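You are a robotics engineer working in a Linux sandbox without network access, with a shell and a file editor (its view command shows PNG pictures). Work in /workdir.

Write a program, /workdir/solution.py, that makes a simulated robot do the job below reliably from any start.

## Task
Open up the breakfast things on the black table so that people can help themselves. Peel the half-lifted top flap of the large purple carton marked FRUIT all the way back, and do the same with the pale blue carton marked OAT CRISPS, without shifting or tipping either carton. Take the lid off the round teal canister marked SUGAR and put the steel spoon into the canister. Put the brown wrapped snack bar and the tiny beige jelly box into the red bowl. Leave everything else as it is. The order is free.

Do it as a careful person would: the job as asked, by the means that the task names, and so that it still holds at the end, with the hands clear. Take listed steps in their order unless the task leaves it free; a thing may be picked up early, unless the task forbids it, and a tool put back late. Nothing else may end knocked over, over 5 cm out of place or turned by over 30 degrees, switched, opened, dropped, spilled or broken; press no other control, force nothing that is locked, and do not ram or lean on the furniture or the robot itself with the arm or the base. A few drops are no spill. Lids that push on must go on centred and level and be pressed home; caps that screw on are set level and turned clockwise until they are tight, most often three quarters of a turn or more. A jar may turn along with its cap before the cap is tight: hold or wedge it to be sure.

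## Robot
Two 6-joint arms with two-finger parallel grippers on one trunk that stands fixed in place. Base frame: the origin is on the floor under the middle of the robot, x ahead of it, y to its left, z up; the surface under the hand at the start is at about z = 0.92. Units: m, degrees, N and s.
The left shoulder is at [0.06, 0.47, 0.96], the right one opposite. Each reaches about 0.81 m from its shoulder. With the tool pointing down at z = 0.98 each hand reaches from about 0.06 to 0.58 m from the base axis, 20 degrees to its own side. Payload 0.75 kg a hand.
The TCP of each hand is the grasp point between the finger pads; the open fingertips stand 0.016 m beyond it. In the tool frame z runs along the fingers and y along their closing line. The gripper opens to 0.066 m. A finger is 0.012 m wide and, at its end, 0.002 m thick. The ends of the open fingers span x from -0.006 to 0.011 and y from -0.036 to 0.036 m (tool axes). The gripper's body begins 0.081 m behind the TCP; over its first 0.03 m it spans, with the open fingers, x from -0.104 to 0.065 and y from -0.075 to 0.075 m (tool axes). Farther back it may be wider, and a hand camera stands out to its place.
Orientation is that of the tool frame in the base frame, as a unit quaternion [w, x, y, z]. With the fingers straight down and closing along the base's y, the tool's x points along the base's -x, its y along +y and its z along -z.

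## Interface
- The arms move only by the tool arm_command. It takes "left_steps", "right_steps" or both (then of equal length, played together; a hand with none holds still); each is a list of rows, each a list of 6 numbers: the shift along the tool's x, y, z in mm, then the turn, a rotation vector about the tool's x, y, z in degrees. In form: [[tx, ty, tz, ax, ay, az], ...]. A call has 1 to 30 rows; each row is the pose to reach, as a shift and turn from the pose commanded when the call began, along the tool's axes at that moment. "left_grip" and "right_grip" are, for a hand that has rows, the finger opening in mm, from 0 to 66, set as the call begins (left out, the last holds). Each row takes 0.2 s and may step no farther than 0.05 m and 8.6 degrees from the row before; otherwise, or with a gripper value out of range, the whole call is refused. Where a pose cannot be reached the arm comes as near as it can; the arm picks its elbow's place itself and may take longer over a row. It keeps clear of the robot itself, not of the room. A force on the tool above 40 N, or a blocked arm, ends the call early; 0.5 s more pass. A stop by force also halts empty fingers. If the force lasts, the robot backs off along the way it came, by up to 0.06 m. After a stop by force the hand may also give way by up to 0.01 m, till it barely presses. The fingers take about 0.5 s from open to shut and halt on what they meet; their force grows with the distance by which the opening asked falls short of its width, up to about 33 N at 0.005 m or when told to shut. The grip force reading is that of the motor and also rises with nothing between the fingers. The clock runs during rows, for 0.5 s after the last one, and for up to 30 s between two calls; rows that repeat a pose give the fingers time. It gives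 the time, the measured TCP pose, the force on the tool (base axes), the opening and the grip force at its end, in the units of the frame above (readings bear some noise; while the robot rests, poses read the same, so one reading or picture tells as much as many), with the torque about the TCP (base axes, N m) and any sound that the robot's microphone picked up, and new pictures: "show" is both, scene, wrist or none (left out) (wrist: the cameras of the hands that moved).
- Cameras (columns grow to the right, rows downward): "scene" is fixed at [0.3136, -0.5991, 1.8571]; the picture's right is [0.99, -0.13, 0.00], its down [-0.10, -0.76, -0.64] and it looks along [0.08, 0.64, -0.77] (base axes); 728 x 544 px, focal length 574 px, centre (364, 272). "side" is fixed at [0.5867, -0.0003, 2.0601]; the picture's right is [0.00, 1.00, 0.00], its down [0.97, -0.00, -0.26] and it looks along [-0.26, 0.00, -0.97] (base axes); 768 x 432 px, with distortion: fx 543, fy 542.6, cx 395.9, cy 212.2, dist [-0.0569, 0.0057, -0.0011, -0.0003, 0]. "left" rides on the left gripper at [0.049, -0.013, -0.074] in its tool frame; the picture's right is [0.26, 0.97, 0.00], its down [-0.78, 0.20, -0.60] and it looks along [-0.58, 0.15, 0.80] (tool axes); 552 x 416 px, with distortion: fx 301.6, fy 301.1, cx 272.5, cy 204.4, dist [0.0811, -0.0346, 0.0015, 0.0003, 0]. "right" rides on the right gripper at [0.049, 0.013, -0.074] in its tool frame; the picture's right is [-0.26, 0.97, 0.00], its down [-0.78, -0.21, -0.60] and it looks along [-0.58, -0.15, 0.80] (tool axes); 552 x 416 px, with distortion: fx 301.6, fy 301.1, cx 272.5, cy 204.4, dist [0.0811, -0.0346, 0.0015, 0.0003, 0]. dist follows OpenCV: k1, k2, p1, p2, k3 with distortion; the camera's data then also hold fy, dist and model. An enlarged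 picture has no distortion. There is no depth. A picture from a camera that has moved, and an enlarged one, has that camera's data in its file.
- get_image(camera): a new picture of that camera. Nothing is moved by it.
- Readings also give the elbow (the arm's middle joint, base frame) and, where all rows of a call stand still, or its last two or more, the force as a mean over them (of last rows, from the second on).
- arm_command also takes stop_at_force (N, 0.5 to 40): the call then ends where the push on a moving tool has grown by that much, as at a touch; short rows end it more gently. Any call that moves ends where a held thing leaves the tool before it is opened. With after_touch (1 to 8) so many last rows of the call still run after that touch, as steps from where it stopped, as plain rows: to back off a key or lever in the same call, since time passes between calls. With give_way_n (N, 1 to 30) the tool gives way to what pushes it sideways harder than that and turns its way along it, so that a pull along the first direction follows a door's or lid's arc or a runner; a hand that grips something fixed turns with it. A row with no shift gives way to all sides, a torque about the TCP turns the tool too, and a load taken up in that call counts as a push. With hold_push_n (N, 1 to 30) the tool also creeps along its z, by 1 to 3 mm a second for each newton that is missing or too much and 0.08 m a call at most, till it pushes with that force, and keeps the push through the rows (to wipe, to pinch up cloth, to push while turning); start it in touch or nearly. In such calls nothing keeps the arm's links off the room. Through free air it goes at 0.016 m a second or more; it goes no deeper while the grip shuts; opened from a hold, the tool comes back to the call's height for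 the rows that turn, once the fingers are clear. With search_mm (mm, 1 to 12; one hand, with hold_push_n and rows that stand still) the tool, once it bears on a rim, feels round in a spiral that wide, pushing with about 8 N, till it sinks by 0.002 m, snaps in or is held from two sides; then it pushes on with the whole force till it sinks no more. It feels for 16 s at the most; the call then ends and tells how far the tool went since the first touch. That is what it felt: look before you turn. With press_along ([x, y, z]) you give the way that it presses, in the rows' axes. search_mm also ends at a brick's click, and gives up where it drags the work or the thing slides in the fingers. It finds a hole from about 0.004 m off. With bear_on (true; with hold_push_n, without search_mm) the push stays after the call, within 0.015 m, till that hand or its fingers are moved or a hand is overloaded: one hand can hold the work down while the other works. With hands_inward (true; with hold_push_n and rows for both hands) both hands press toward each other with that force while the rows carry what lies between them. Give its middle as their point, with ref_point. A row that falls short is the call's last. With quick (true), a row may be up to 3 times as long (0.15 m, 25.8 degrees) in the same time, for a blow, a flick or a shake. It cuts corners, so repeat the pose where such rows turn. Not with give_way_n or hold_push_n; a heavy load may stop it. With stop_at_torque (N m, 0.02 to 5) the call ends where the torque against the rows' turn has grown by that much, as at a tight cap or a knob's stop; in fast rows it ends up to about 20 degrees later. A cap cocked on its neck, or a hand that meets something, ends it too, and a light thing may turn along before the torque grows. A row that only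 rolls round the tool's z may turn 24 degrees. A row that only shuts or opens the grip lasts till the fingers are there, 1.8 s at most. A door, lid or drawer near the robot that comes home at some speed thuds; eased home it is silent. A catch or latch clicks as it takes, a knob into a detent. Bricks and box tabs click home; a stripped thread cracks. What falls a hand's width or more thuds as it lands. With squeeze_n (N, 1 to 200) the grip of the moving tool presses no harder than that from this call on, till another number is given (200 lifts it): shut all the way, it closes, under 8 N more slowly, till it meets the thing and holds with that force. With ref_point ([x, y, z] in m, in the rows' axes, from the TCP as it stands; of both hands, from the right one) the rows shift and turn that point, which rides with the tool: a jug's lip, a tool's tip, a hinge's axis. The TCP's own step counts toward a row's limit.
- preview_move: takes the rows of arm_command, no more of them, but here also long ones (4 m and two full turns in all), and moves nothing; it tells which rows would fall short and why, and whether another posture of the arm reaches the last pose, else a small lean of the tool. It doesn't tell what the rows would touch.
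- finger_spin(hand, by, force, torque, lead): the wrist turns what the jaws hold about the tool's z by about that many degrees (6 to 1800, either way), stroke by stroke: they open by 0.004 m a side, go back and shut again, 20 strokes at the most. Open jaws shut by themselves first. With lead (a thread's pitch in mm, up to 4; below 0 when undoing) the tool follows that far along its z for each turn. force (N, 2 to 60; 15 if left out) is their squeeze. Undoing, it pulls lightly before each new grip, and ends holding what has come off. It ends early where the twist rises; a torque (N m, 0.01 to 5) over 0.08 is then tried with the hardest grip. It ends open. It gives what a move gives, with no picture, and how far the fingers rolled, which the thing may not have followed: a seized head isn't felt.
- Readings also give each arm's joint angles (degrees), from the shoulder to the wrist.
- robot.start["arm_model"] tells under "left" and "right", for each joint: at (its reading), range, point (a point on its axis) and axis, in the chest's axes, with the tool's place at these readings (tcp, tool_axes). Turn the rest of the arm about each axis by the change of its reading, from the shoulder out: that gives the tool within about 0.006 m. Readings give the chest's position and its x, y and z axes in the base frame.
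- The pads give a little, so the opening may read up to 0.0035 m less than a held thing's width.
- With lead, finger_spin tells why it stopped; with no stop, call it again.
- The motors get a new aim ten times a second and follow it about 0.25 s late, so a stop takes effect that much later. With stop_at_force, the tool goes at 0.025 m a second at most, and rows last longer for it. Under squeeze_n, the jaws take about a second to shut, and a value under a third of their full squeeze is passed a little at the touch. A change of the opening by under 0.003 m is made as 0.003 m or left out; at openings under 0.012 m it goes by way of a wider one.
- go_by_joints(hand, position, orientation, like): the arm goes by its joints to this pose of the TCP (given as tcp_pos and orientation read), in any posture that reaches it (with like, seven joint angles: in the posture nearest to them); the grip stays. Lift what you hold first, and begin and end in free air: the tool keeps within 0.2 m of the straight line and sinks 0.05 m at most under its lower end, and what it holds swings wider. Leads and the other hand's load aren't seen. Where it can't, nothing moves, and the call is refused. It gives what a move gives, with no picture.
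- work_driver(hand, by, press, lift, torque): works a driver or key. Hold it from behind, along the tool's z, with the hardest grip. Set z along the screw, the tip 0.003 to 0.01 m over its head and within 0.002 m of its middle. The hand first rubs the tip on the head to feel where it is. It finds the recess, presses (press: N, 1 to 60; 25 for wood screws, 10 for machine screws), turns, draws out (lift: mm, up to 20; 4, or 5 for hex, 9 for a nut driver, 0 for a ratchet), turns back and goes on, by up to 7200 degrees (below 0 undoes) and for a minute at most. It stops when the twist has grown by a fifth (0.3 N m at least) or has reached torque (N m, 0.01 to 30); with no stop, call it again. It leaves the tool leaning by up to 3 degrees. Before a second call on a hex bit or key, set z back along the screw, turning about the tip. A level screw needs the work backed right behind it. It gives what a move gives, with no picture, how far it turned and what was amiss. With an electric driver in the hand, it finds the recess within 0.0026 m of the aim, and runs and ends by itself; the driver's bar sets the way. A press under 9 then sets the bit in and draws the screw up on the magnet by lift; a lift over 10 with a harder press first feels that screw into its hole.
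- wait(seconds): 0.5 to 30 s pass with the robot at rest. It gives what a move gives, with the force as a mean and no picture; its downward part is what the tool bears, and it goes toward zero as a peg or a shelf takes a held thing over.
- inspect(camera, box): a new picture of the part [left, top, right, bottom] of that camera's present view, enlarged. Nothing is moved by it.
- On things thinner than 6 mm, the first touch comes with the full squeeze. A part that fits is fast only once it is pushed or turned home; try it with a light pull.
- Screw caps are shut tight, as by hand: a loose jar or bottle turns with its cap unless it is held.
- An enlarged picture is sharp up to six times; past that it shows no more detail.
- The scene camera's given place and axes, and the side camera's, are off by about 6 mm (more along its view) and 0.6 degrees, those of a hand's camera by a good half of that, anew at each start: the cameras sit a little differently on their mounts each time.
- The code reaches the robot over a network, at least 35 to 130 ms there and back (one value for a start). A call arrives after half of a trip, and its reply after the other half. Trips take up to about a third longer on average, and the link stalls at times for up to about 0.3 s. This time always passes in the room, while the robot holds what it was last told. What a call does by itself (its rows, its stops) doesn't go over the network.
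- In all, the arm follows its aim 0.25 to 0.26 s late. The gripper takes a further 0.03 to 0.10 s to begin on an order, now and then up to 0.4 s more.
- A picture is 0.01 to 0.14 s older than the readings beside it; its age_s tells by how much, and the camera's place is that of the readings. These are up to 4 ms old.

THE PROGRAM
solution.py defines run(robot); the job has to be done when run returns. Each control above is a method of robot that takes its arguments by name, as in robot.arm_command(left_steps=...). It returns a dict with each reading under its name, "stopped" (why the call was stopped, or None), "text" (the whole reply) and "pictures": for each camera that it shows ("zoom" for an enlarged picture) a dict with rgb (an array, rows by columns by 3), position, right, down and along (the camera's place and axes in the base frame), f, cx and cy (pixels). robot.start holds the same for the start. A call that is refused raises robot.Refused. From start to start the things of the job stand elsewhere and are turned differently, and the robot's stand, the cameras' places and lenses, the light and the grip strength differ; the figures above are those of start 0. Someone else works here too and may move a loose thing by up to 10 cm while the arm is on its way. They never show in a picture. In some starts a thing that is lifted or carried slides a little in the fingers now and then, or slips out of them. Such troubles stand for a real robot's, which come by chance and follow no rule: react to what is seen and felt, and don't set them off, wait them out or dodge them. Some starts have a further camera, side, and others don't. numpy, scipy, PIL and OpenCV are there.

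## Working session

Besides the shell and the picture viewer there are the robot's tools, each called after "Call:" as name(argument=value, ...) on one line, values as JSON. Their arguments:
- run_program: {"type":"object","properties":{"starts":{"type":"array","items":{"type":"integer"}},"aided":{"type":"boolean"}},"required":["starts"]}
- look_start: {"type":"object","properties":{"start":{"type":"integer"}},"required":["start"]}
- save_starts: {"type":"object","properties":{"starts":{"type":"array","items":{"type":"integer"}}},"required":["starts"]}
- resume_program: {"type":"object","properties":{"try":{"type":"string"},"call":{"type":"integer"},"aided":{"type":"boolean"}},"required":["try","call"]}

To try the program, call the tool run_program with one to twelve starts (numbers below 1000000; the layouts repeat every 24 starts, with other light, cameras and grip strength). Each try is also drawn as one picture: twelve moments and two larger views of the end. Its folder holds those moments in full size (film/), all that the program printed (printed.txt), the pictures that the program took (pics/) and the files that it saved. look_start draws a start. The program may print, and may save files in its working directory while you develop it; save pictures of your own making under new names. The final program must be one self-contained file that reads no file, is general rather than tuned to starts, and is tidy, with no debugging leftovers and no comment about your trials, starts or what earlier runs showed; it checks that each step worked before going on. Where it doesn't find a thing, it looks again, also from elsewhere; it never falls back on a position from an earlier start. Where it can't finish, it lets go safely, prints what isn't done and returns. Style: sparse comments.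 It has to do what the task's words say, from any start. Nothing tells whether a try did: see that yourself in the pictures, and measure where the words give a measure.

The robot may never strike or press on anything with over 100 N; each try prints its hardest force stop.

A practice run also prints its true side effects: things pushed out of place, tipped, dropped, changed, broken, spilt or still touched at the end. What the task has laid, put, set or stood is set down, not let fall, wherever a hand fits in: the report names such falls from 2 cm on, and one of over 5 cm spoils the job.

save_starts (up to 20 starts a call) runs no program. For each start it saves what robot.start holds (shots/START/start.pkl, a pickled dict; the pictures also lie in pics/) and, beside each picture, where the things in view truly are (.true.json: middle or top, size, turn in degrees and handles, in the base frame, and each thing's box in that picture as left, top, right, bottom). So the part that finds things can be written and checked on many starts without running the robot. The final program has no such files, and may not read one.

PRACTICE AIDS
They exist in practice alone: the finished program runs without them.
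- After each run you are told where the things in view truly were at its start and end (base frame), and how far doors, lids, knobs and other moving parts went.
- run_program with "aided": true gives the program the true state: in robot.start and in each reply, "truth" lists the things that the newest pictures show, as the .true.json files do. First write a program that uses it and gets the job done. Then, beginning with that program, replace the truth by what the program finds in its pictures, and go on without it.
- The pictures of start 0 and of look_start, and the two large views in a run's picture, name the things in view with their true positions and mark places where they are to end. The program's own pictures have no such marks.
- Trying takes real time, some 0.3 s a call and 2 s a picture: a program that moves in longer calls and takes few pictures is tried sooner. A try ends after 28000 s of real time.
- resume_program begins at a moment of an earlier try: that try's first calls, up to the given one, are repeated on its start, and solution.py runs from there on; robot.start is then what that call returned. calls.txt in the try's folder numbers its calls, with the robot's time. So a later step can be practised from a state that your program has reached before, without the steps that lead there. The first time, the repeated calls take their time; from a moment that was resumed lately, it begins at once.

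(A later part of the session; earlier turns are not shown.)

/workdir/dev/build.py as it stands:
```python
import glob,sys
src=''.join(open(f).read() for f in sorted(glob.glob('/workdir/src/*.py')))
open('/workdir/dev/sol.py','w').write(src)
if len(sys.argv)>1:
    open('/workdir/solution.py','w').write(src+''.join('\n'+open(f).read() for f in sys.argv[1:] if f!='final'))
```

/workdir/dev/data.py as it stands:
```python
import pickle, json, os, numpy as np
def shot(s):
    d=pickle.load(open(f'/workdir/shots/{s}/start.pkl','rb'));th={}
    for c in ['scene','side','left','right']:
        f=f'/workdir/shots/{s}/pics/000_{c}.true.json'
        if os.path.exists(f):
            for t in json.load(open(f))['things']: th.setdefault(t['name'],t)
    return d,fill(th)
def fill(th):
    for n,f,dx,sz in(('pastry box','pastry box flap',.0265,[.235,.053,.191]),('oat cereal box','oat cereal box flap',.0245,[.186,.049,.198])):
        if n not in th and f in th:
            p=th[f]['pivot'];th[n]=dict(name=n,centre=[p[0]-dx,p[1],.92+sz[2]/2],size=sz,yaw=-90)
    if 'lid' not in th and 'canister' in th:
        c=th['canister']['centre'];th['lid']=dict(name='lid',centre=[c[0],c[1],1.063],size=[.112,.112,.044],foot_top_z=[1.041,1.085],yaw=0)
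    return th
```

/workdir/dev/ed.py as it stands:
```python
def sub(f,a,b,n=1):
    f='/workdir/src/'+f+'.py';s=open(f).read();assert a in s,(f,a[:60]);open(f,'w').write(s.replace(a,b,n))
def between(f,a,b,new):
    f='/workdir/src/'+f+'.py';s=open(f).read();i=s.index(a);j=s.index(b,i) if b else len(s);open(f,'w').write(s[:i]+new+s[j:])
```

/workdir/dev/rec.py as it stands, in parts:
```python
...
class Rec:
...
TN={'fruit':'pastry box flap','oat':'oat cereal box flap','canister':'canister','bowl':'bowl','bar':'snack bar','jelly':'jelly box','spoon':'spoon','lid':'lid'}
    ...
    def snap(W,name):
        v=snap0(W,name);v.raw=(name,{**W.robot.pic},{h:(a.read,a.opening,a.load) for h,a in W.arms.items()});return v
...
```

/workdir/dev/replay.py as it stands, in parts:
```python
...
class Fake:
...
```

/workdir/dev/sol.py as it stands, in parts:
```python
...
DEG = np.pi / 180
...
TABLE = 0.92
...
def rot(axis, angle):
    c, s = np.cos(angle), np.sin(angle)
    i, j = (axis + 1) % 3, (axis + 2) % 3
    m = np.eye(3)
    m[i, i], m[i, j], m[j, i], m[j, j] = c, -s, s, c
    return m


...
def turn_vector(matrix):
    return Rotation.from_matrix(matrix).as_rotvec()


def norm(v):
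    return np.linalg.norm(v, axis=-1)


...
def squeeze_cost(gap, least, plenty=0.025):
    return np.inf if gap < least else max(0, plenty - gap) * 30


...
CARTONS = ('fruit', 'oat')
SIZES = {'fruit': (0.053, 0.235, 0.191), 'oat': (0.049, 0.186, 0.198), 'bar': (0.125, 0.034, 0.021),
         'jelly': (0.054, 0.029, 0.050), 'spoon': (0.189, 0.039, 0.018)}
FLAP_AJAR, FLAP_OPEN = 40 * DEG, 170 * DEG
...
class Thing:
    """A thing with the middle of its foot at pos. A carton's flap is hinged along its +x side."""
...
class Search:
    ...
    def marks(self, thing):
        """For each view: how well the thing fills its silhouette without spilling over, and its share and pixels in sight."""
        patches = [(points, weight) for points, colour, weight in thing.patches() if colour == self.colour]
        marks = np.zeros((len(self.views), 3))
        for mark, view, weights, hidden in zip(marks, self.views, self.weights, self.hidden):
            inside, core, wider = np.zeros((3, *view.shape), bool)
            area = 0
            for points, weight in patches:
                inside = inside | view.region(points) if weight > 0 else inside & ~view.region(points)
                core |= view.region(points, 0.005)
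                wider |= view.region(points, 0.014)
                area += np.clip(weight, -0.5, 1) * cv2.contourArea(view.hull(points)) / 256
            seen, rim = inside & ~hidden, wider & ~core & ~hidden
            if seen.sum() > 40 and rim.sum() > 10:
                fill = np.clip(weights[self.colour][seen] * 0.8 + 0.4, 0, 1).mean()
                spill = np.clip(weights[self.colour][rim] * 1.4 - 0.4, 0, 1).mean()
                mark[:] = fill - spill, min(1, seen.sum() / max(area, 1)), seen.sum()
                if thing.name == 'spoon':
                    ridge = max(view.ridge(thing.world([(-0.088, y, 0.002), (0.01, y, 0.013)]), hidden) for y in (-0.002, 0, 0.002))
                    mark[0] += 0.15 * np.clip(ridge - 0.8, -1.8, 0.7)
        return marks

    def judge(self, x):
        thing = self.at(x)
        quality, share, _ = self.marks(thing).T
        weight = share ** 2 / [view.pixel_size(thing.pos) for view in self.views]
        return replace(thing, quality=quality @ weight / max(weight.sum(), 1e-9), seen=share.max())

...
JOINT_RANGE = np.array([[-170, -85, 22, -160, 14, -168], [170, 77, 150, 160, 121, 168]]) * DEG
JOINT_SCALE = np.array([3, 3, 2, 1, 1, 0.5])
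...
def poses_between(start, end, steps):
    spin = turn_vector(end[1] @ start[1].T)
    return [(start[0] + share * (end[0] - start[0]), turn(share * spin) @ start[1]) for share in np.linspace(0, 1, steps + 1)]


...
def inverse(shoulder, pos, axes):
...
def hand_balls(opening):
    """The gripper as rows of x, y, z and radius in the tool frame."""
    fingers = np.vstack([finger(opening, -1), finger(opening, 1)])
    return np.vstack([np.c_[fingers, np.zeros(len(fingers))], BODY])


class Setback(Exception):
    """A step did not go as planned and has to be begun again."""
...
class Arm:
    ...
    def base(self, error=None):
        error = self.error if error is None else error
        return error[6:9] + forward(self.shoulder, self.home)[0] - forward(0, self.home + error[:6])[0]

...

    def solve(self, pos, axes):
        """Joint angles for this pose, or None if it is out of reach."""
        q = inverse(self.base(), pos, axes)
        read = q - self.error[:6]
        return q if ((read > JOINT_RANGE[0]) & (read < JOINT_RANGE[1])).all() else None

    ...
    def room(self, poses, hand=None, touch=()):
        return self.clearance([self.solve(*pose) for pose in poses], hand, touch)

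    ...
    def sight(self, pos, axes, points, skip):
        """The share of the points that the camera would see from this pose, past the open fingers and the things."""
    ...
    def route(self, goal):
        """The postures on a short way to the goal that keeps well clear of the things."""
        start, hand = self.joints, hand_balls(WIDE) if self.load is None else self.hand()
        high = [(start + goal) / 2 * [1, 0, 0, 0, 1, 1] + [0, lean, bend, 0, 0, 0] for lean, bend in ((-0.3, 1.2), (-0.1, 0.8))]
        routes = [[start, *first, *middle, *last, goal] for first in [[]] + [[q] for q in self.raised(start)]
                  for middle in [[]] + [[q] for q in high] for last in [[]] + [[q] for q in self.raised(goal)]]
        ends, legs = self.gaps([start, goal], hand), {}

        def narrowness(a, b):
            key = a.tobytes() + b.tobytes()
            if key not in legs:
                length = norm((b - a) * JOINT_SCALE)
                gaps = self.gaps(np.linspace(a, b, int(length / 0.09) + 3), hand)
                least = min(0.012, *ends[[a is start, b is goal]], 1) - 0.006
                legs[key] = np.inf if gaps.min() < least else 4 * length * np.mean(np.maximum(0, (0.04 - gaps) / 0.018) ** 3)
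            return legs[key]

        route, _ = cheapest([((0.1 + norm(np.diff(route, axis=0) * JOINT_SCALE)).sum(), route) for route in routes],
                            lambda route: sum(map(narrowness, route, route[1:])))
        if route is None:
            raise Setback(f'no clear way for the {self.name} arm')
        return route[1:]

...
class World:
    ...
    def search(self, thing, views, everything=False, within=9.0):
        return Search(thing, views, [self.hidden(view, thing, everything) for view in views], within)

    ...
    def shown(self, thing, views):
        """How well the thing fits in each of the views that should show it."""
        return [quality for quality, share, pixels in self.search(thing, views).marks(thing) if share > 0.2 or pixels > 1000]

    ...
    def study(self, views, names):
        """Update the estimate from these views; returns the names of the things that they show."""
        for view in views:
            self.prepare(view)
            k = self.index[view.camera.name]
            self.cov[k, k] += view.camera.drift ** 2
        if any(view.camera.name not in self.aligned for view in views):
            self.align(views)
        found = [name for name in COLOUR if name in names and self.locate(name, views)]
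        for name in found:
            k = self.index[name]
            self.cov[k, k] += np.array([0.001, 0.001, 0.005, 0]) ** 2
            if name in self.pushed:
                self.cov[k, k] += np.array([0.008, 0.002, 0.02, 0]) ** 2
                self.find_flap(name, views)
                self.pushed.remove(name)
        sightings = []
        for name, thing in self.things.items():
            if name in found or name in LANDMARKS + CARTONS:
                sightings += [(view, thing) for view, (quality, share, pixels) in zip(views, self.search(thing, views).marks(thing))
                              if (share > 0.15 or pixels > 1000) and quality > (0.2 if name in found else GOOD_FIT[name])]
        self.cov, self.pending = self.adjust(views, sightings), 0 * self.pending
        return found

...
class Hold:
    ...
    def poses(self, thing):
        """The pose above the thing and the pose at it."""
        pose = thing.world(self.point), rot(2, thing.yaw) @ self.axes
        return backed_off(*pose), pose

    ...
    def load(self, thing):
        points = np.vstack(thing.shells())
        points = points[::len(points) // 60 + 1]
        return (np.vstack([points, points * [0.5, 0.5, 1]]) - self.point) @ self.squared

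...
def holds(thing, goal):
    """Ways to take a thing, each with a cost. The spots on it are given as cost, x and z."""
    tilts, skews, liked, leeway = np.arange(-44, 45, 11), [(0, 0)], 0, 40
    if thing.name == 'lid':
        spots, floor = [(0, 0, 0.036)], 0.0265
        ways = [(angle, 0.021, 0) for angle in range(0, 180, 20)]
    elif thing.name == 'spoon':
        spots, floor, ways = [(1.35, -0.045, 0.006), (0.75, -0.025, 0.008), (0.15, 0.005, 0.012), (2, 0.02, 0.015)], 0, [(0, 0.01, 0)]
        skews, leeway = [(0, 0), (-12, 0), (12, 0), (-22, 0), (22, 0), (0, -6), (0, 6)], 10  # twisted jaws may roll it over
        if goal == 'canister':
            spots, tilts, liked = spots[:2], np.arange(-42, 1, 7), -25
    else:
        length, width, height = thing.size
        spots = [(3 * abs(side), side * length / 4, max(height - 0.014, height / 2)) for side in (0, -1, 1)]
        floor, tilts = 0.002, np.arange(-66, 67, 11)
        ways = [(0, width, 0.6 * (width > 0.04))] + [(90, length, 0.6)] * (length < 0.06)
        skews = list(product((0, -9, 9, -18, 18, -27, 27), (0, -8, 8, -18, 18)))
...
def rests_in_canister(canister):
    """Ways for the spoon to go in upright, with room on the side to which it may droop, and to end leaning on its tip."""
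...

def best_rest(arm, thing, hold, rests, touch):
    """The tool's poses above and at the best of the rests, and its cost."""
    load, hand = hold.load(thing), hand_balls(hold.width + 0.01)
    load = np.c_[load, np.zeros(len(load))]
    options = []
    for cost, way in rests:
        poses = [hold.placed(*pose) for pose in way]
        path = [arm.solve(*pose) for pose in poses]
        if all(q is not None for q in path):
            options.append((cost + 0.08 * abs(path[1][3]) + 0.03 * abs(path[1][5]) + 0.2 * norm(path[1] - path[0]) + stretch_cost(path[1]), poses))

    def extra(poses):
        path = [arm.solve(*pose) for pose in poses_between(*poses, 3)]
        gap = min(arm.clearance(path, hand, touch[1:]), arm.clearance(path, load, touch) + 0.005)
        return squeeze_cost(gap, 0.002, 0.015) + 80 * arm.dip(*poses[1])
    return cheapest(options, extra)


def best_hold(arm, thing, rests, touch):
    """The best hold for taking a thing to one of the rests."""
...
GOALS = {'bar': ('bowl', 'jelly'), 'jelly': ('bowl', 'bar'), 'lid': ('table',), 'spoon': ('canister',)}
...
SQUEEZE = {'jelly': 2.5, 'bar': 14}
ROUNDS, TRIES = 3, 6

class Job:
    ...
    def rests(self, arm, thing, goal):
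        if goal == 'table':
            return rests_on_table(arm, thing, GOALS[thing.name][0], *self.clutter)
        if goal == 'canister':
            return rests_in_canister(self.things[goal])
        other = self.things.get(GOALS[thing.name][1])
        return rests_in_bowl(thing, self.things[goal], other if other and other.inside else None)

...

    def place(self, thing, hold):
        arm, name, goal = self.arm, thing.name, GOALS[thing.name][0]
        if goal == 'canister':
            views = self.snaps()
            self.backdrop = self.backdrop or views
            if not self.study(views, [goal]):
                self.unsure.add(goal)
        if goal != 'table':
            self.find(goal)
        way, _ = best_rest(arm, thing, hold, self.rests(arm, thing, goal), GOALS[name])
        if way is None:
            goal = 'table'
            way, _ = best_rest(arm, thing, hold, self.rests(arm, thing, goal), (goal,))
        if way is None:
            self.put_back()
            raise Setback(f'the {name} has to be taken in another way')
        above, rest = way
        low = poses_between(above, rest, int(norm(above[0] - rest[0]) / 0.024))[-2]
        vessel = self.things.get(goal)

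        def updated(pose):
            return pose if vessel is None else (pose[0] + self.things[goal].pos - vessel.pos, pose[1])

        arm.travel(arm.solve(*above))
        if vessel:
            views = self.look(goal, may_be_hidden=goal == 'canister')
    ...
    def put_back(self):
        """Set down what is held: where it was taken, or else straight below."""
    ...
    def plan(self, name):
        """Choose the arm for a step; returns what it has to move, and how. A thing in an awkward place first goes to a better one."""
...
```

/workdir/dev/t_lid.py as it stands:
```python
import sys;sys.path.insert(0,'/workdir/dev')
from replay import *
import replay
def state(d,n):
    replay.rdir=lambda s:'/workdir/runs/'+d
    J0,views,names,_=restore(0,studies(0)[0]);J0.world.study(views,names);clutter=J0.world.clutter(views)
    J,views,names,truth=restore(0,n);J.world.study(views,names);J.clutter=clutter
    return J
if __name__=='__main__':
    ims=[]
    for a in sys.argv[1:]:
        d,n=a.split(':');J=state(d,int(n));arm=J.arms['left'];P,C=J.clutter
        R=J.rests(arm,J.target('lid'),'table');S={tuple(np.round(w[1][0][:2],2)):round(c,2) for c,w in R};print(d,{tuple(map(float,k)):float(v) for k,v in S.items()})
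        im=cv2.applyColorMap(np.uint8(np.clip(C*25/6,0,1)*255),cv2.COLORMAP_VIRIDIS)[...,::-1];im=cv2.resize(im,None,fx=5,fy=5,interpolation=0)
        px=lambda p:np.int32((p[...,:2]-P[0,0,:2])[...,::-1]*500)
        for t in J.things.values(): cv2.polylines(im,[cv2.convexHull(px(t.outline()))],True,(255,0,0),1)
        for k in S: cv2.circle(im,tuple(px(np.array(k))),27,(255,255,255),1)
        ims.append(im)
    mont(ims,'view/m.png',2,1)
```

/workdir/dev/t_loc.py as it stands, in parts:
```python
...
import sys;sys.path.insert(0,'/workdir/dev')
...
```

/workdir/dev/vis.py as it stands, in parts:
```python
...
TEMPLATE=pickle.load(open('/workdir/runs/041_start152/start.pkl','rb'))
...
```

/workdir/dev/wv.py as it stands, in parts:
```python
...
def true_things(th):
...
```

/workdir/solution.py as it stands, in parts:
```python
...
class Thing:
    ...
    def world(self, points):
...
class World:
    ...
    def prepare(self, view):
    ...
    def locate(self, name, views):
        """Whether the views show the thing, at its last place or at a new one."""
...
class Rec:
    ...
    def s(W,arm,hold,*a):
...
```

```bash
cd /workdir && cat > dev/t_noway.py <<'E'
"""why a rest that was planned is gone after the pick: RUN planstudy afterstudy"""
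import sys;sys.path.insert(0,'/workdir/dev')
from t_lid import *
d,a,b=sys.argv[1],int(sys.argv[2]),int(sys.argv[3])
J=state(d,a);J.use=lambda arm:None;name,hold=J.plan('spoon');print('hold',hold.point.round(3))
def margin(arm,pose):
    q=inverse(arm.base(),*pose)-arm.error[:6];m=np.minimum(q-JOINT_RANGE[0],JOINT_RANGE[1]-q)/DEG;return 'j%d %.1f'%(m.argmin(),m.min())
sp=J.things['spoon']
for K in(J,state(d,b)):
    arm=K.arms['left'];K.things.pop('spoon',None);print('err',(arm.error[:6]/DEG).round(1))
    for goal in('canister','table'):
        R=K.rests(arm,sp,goal);way,c=best_rest(arm,sp,hold,R,(goal,));print(' ',goal,len(R),c,way and [margin(arm,p) for p in way],way and (way[1][0].round(3),arm.room(poses_between(*way,3),hand_balls(hold.width+.01),()),arm.room(poses_between(*way,3),np.c_[hold.load(sp),np.zeros(len(hold.load(sp)))],(goal,))))
E
OMP_NUM_THREADS=1 python3 dev/t_noway.py 042_start1008 86 117 & OMP_NUM_THREADS=1 python3 dev/t_noway.py 042_start1051 69 99 > /tmp/b.txt; wait; cat /tmp/b.txt
```

```text
hold [0.01 0.   0.02]
err [ 0.2 -0.4  0.1  0.2 -1.  -1.8]
  canister 288 inf None None
  table 23 2.9518303851366516 ['j2 32.9', 'j2 26.2'] (array([0.34, 0.36, 0.94]), np.float64(0.002975808803540536), np.float64(0.03496234756997565))
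err [ 0.2 -0.3  0.2  0.2 -0.6 -1.7]
  canister 288 inf None None
  table 21 2.9718850549895963 ['j2 32.5', 'j2 25.9'] (array([0.34, 0.36, 0.94]), np.float64(0.002975808803540314), np.float64(0.03462620873913375))
hold [-0.05 -0.    0.02]
err [ 0.3 -0.6  0.2 -0.6 -1.2 -2.4]
  canister 288 0.7699369150856765 ['j4 27.0', 'j4 18.5'] (array([0.38, 0.06, 1.06]), np.float64(0.002202178193349051), np.float64(0.008999999999999786))
  table 90 inf None None
err [ 0.2 -0.5  0.2 -0.4 -1.1 -2.5]
  canister 288 0.769578358079656 ['j4 27.1', 'j4 18.6'] (array([0.38, 0.06, 1.06]), np.float64(0.0022021781933491812), np.float64(0.009000000000000008))
  table 90 inf None None
```

```bash
cd /workdir && cat > /tmp/ed2.py <<'E'
import sys;sys.path.insert(0,'/workdir/dev')
from ed import *
sub('h_plan',"(0, -6), (0, 6)], 10  #","(0, -6), (0, 6)], 20  #")
# slack at placing
sub('h_plan',"def best_rest(arm, thing, hold, rests, touch):","def best_rest(arm, thing, hold, rests, touch, least=0.002):")
sub('h_plan',"squeeze_cost(gap, 0.002, 0.015)","squeeze_cost(gap, least, 0.015)")
sub('i_job',"""        way, _ = best_rest(arm, thing, hold, self.rests(arm, thing, goal), GOALS[name])
        if way is None:
            goal = 'table'
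            way, _ = best_rest(arm, thing, hold, self.rests(arm, thing, goal), (goal,))
        if way is None:
            self.put_back()
            raise Setback(f'the {name} has to be taken in another way')
        above, rest = way
""","""        goal, (above, rest) = self.way_down(thing, hold)
""")
sub('i_job',"""    def place(self, thing, hold):
""","""    def way_down(self, thing, hold):
        \"\"\"Where the held thing goes, and the poses above and at that place. The real hold may leave less room than the planned one.\"\"\"
        for touch, least in product(dict.fromkeys([GOALS[thing.name], ('table',)]), (0.002, -0.001)):
            way, _ = best_rest(self.arm, thing, hold, self.rests(self.arm, thing, touch[0]), touch, least)
            if way:
                return touch[0], way
        self.put_back()
        raise Setback(f'the {thing.name} has to be taken in another way')

    def place(self, thing, hold):
""")
sub('i_job',"ROUNDS, TRIES = 3, 6","ROUNDS, TRIES = 3, 10")
# sway
sub('f_arm',"""    def solve(self, pos, axes):
""","""    def sway(self):
        \"\"\"Balls on the arc along which the far end of a long load may swing between the fingers.\"\"\"
        if self.load is not None and norm(self.load).max() > 0.08:
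            end = self.load[norm(self.load).argmax()]
            return np.array([[*rot(1, angle * DEG) @ end * share, 0] for angle in range(-80, 81, 20) for share in (0.6, 1)])

    def solve(self, pos, axes):
""")
sub('f_arm',"ends, legs = self.gaps([start, goal], hand), {}","ends, sway, legs = self.gaps([start, goal], hand), self.sway(), {}")
sub('f_arm',"""                gaps = self.gaps(np.linspace(a, b, int(length / 0.09) + 3), hand)
                least = min(0.012, *ends[[a is start, b is goal]], 1) - 0.006
                legs[key] = np.inf if gaps.min() < least else 4 * length * np.mean(np.maximum(0, (0.04 - gaps) / 0.018) ** 3)
""","""                path = np.linspace(a, b, int(length / 0.09) + 3)
                gaps, least = self.gaps(path, hand), min(0.012, *ends[[a is start, b is goal]], 1) - 0.006
                near = gaps if sway is None else np.minimum(gaps, self.gaps(path, sway, ('table',)) + 0.005)
                legs[key] = np.inf if gaps.min() < least else 4 * length * np.mean(np.maximum(0, (0.04 - near) / 0.018) ** 3)
""")
# share by pixels
sub('d_find',"and its share and pixels in sight.","and how much of it is in sight.")
sub('d_find',"np.zeros((len(self.views), 3))","np.zeros((len(self.views), 2))")
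sub('d_find',"mark[:] = fill - spill, min(1, seen.sum() / max(area, 1)), seen.sum()","mark[:] = fill - spill, np.clip(seen.sum() / max(area, 1), min(seen.sum() / 5000, 0.3), 1)")
sub('d_find',"quality, share, _ = self.marks(thing).T","quality, share = self.marks(thing).T")
sub('g_world',"for quality, share, pixels in self.search(thing, views).marks(thing) if share > 0.2 or pixels > 1000]","for quality, share in self.search(thing, views).marks(thing) if share > 0.2]")
sub('g_world',"""for view, (quality, share, pixels) in zip(views, self.search(thing, views).marks(thing))
                              if (share > 0.15 or pixels > 1000) and quality""","""for view, (quality, share) in zip(views, self.search(thing, views).marks(thing))
                              if share > 0.15 and quality""")
E
cp -r src /tmp/src_pre && python3 /tmp/ed2.py && python3 dev/build.py && OMP_NUM_THREADS=1 python3 dev/t_loc.py spoon 042_start1029:86
cat > dev/t_sway.py <<'E'
"""least gap of the swing arc to the canister on the spoon's routes, without and with the sway cost"""
import sys;sys.path.insert(0,'/workdir/dev')
from vis import *
def one(s):
    r=Fake();r.start=TEMPLATE;J=Job(r);T=true_things(shot(s)[1]);arm=J.arms['left'];th=shot(s)[1]
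    for k in CARTONS: T[k]=Thing(k,np.array([th[TN[k]+' flap']['pivot'][0]-SIZES[k][0]/2,th[TN[k]+' flap']['pivot'][1],TABLE]),0,SIZES[k],FLAP_OPEN)
    T['canister'].covered=False;J.things.update(T);sp=T['spoon'];R=rests_in_canister(T['canister'])
    h=best_hold(arm,sp,R,('canister',));J.things.pop('spoon');way,_=best_rest(arm,sp,h,R,('canister',))
    rv=turn_vector(h.axes@h.squared.T)/DEG;line='%2d x%.3f tw%3d '%(s,h.point[0],round(rv[2]))
    arm.load=h.load(sp);arm.opening=.008;S=arm.sway();qs=arm.solve(*h.poses(sp)[0]),arm.solve(*way[0])
    for a,b in(qs,qs[::-1]):
        for use in(None,S):
            arm.read=a;arm.sway=lambda:use;t=time.time();P=[a]+arm.route(b);t=time.time()-t
            path=np.vstack([np.linspace(p,q,30) for p,q in zip(P,P[1:])])
            line+=' | n%d L%.1f hand%3.0f arc%3.0f t%.1f'%(len(P)-1,norm(np.diff(P,axis=0)*JOINT_SCALE).sum(),arm.gaps(path).min()*1e3,arm.gaps(path,S,('table',)).min()*1e3,t)
    return line
if __name__=='__main__':
    import time
    from multiprocessing import Pool
    for o in Pool(2).imap(one,range(24)): print(o,flush=True)
E
time OMP_NUM_THREADS=1 python3 dev/t_sway.py
```

```text
86 still [ 2. -2.]/-0 q0.98 [[1.01, 0.3], [0.19, 0.12], [0.0, 0.0]] fit [ 2. -2.]/-0 q0.98 [[1.01, 0.3], [0.19, 0.12], [0.0, 0.0]]
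   after ['spoon'] [ 2. -2.]/-0 q0.82
 0 x-0.029 tw 12  | n3 L3.8 hand 28 arc 19 t0.2 | n2 L4.1 hand 28 arc 36 t0.3 | n3 L3.8 hand 28 arc 19 t0.2 | n2 L4.1 hand 28 arc 36 t0.3
 1 x-0.030 tw  0  | n2 L3.9 hand 43 arc 14 t0.1 | n3 L4.1 hand 43 arc 39 t0.2 | n2 L3.9 hand 43 arc 14 t0.1 | n3 L4.1 hand 43 arc 39 t0.2
 2 x-0.030 tw  0  | n2 L3.4 hand 39 arc-16 t0.1 | n2 L4.3 hand 43 arc 31 t0.4 | n2 L3.4 hand 39 arc-16 t0.1 | n2 L4.3 hand 43 arc 31 t0.4
 3 x-0.030 tw  0  | n2 L2.5 hand 41 arc -1 t0.1 | n3 L3.4 hand 43 arc 22 t0.3 | n2 L2.5 hand 41 arc -1 t0.1 | n3 L3.4 hand 43 arc 22 t0.3
 4 x-0.030 tw  0  | n2 L2.4 hand 33 arc -1 t0.1 | n3 L3.5 hand 42 arc 39 t0.4 | n2 L2.4 hand 33 arc -1 t0.1 | n3 L3.5 hand 42 arc 39 t0.4
 5 x-0.027 tw  1  | n3 L3.6 hand 22 arc 12 t0.2 | n3 L4.2 hand 22 arc 36 t0.4 | n3 L3.6 hand 22 arc 12 t0.2 | n3 L4.2 hand 22 arc 36 t0.4
 6 x-0.030 tw  0  | n2 L2.7 hand 43 arc -0 t0.1 | n3 L3.1 hand 43 arc 28 t0.1 | n2 L2.7 hand 43 arc -0 t0.0 | n3 L3.1 hand 43 arc 28 t0.1
 7 x-0.030 tw-22  | n3 L3.0 hand 22 arc -2 t0.2 | n3 L3.7 hand 22 arc 33 t0.5 | n3 L3.0 hand 22 arc -2 t0.2 | n3 L3.7 hand 22 arc 33 t0.5
 8 x-0.027 tw  0  | n3 L2.7 hand 25 arc -1 t0.1 | n3 L3.9 hand 25 arc 30 t0.4 | n3 L2.7 hand 25 arc -1 t0.1 | n3 L3.9 hand 25 arc 30 t0.4
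 9 x-0.027 tw-12  | n3 L5.4 hand  7 arc 37 t0.7 | n3 L5.4 hand  7 arc 37 t1.0 | n3 L5.4 hand  7 arc 37 t0.7 | n3 L5.4 hand  7 arc 37 t1.0
10 x-0.027 tw -1  | n3 L4.5 hand 30 arc -2 t0.2 | n2 L4.7 hand 43 arc 37 t0.3 | n3 L4.5 hand 30 arc -2 t0.2 | n2 L4.7 hand 43 arc 37 t0.3
11 x-0.030 tw  0  | n2 L2.1 hand 23 arc -2 t0.1 | n3 L3.0 hand 23 arc 34 t0.3 | n2 L2.1 hand 23 arc -2 t0.1 | n3 L3.0 hand 23 arc 34 t0.3
12 x-0.030 tw  0  | n2 L3.4 hand 43 arc 15 t0.1 | n3 L3.7 hand 43 arc 39 t0.1 | n2 L3.4 hand 43 arc 15 t0.1 | n3 L3.7 hand 43 arc 39 t0.1
13 x-0.027 tw  1  | n3 L3.6 hand 15 arc 30 t0.4 | n3 L3.6 hand 15 arc 30 t0.6 | n3 L3.6 hand 15 arc 30 t0.4 | n3 L3.6 hand 15 arc 30 t0.5
14 x-0.029 tw  0  | n3 L2.7 hand 30 arc  2 t0.1 | n3 L3.1 hand 43 arc 24 t0.2 | n3 L2.7 hand 30 arc  2 t0.1 | n3 L3.1 hand 43 arc 24 t0.2
15 x-0.027 tw  0  | n2 L4.8 hand 15 arc 19 t0.8 | n3 L5.3 hand 15 arc 37 t1.1 | n2 L4.8 hand 15 arc 19 t0.8 | n3 L5.3 hand 15 arc 37 t1.1
16 x-0.029 tw  3  | n3 L2.9 hand  6 arc -2 t0.3 | n3 L3.6 hand  6 arc 33 t0.4 | n3 L2.9 hand  6 arc -2 t0.3 | n3 L3.6 hand  6 arc 33 t0.4
17 x-0.030 tw  0  | n2 L2.2 hand 34 arc -2 t0.1 | n3 L3.1 hand 35 arc 37 t0.3 | n2 L2.2 hand 34 arc -2 t0.0 | n3 L3.1 hand 35 arc 37 t0.3
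18 x-0.030 tw  0  | n2 L3.0 hand 43 arc -1 t0.1 | n3 L3.4 hand 43 arc 36 t0.1 | n2 L3.0 hand 43 arc -1 t0.0 | n3 L3.4 hand 43 arc 36 t0.1
19 x-0.027 tw 12  | n3 L4.7 hand  3 arc 37 t0.7 | n3 L4.7 hand  3 arc 37 t1.0 | n3 L4.7 hand  3 arc 37 t0.7 | n3 L4.7 hand  3 arc 37 t1.0
20 x-0.029 tw  0  | n2 L2.2 hand 22 arc -1 t0.1 | n3 L3.1 hand 22 arc 29 t0.4 | n2 L2.2 hand 22 arc -1 t0.1 | n3 L3.1 hand 22 arc 29 t0.5
21 x-0.028 tw 12  | n3 L5.1 hand 32 arc 14 t0.2 | n3 L5.3 hand 38 arc 37 t0.3 | n3 L5.1 hand 32 arc 14 t0.2 | n3 L5.3 hand 38 arc 37 t0.4
22 x-0.027 tw  0  | n2 L3.4 hand 26 arc  4 t0.2 | n3 L3.6 hand 26 arc 23 t0.3 | n2 L3.4 hand 26 arc  4 t0.2 | n3 L3.6 hand 26 arc 23 t0.3
23 x-0.030 tw -3  | n2 L2.4 hand 35 arc -2 t0.1 | n3 L3.4 hand 38 arc 33 t0.3 | n2 L2.4 hand 35 arc -2 t0.0 | n3 L3.4 hand 38 arc 33 t0.3
real	1m20.792s
user	2m37.367s
sys	0m0.394s
```

```bash
cd /workdir && python3 dev/build.py final && cat > dev/t_reg.py <<'E'
"""locate() of two builds on all logged studies: prints where they differ. t_reg.py OLD NEW GLOB"""
import sys,types,glob,pickle,numpy as np
TN={'fruit':'pastry box flap','oat':'oat cereal box flap','canister':'canister','bowl':'bowl','bar':'snack bar','jelly':'jelly box','spoon':'spoon','lid':'lid'}
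def mod(p,n):
    m=types.ModuleType(n);sys.modules[n]=m;exec(compile(open(p).read(),p,'exec'),m.__dict__);return m
M=[mod(sys.argv[1],'old_'),mod(sys.argv[2],'new_')]
class Fake:
    def get_image(s,camera): return dict(pictures={camera:s.pic})
def one(d):
    r=Fake();r.start=pickle.load(open(d+'/start.pkl','rb'));out=[];cnt=0
    Js=[m.Job(r) for m in M]
    for f in sorted(glob.glob(d+'/study_*.pkl')):
        st,raws,names,truth=pickle.load(open(f,'rb'));res=[]
        if len(st['cov'])!=len(Js[0].world.cov) or len(st['aligned'])<3: continue
        for m,J in zip(M,Js):
            W=J.world;W.things.clear();W.things.update({k:m.Thing(**{a:b for a,b in v.items() if a in m.Thing.__dataclass_fields__}) for k,v in st['things'].items()});W.aligned=st['aligned']
            W.cov,W.pending=st['cov'].copy(),st['pending'].copy()
            for k,c in W.cameras.items(): c.error=st['err'][k].copy()
            views=[]
            for name,pic,arms in raws:
                r.pic=pic
                for h,(rd,op,ld) in arms.items(): W.arms[h].read,W.arms[h].opening,W.arms[h].load=rd,op,ld
                views.append(W.snap(name));W.prepare(views[-1])
            res.append({n:(bool(W.locate(n,views)),W.things.get(n)) for n in m.COLOUR if n in names and n in W.things})
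        for n in res[0]:
            cnt+=1;(fa,a),(fb,b)=res[0][n],res[1][n]
            if fa!=fb or np.linalg.norm(a.pos-b.pos)>.003:
                T=truth.get(TN[n]);c=(np.array(T['pivot'])-[a.size[0]/2,0,0] if 'pivot' in T else np.array(T['centre']))[:2] if T else 0
                out.append('%s:%s %s old %s %.0f new %s %.0f'%(d[5:],f[-7:-4],n,fa,np.linalg.norm(a.pos[:2]-c)*1e3,fb,np.linalg.norm(b.pos[:2]-c)*1e3))
    return cnt,out
if __name__=='__main__':
    from multiprocessing import Pool
    D=[d for g in sys.argv[3:] for d in sorted(glob.glob('runs/'+g)) if glob.glob(d+'/study_*.pkl')];tot=0
    for c,o in Pool(2).imap(one,D):
        tot+=c
        for l in o: print(l,flush=True)
    print(len(D),'runs',tot,'locates')
E
cp solution.py /tmp/new.py; ls -d runs/*/ | while read d; do ls $d/study_*.pkl >/dev/null 2>&1 && echo ${d:5:3}; done | uniq -c | tr '\n' ' '; grep -n "deeper\|slips" dev/dry*.py dev/rec.py; (OMP_NUM_THREADS=1 python3 dev/dry.py > /tmp/dry.txt 2>&1; OMP_NUM_THREADS=1 python3 dev/t_reg.py dev/final_v4.py /tmp/new.py '02[3-9]*' '03*' '04*' > /tmp/reg.txt 2>&1) > /dev/null 2>&1 &
sleep 300; awk '{print $NF}' /tmp/dry.txt | sort | uniq -c; grep -c Setback /tmp/dry.txt; cat /tmp/reg.txt
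```

```text
      2 009       2 010       1 011       2 014       1 015       6 016       4 017       5 020       6 021       8 022       8 023       4 024       4 025       1 026       1 027       2 029       2 030       4 031       6 032       4 033       6 034       3 036       2 041      12 042      24 done.
0
multiprocessing.pool.RemoteTraceback: 
"""
Traceback (most recent call last):
  File "/workdir/dev/t_reg.py", line 11, in one
    Js=[m.Job(r) for m in M]
        ~~~~~^^^
  File "dev/final_v4.py", line 1360, in __init__
    self.robot, self.world = robot, World(robot)
                                    ~~~~~^^^^^^^
  File "dev/final_v4.py", line 883, in __init__
    self.arms = {name: Arm(robot, name, self.things) for name in ('left', 'right')}
                       ~~~^^^^^^^^^^^^^^^^^^^^^^^^^^
  File "dev/final_v4.py", line 603, in __init__
    view = View(start['pictures'][name])
                ~~~~~~~~~~~~~~~~~^^^^^^
KeyError: 'left'
"""

The above exception was the direct cause of the following exception:

Traceback (most recent call last):
  File "/workdir/dev/t_reg.py", line 34, in <module>
    for c,o in Pool(2).imap(one,D):
               ~~~~~~~~~~~~^^^^^^^
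KeyError: 'left'
```

```bash
cd /workdir && sed -i "s/^    Js=\[m.Job(r) for m in M\]/    if len(r.start.get('pictures') or ())<4: return 0,[]\n    Js=[m.Job(r) for m in M]/" dev/t_reg.py && cp solution.py dev/final_v5.py && rm -rf dev/src_v5 && cp -r src dev/src_v5 && (OMP_NUM_THREADS=1 nice python3 dev/t_reg.py dev/final_v4.py /tmp/new.py '02[3-9]*' '03*' '04*' > /tmp/reg.txt 2>&1 &)
```

```text
(no output)
```

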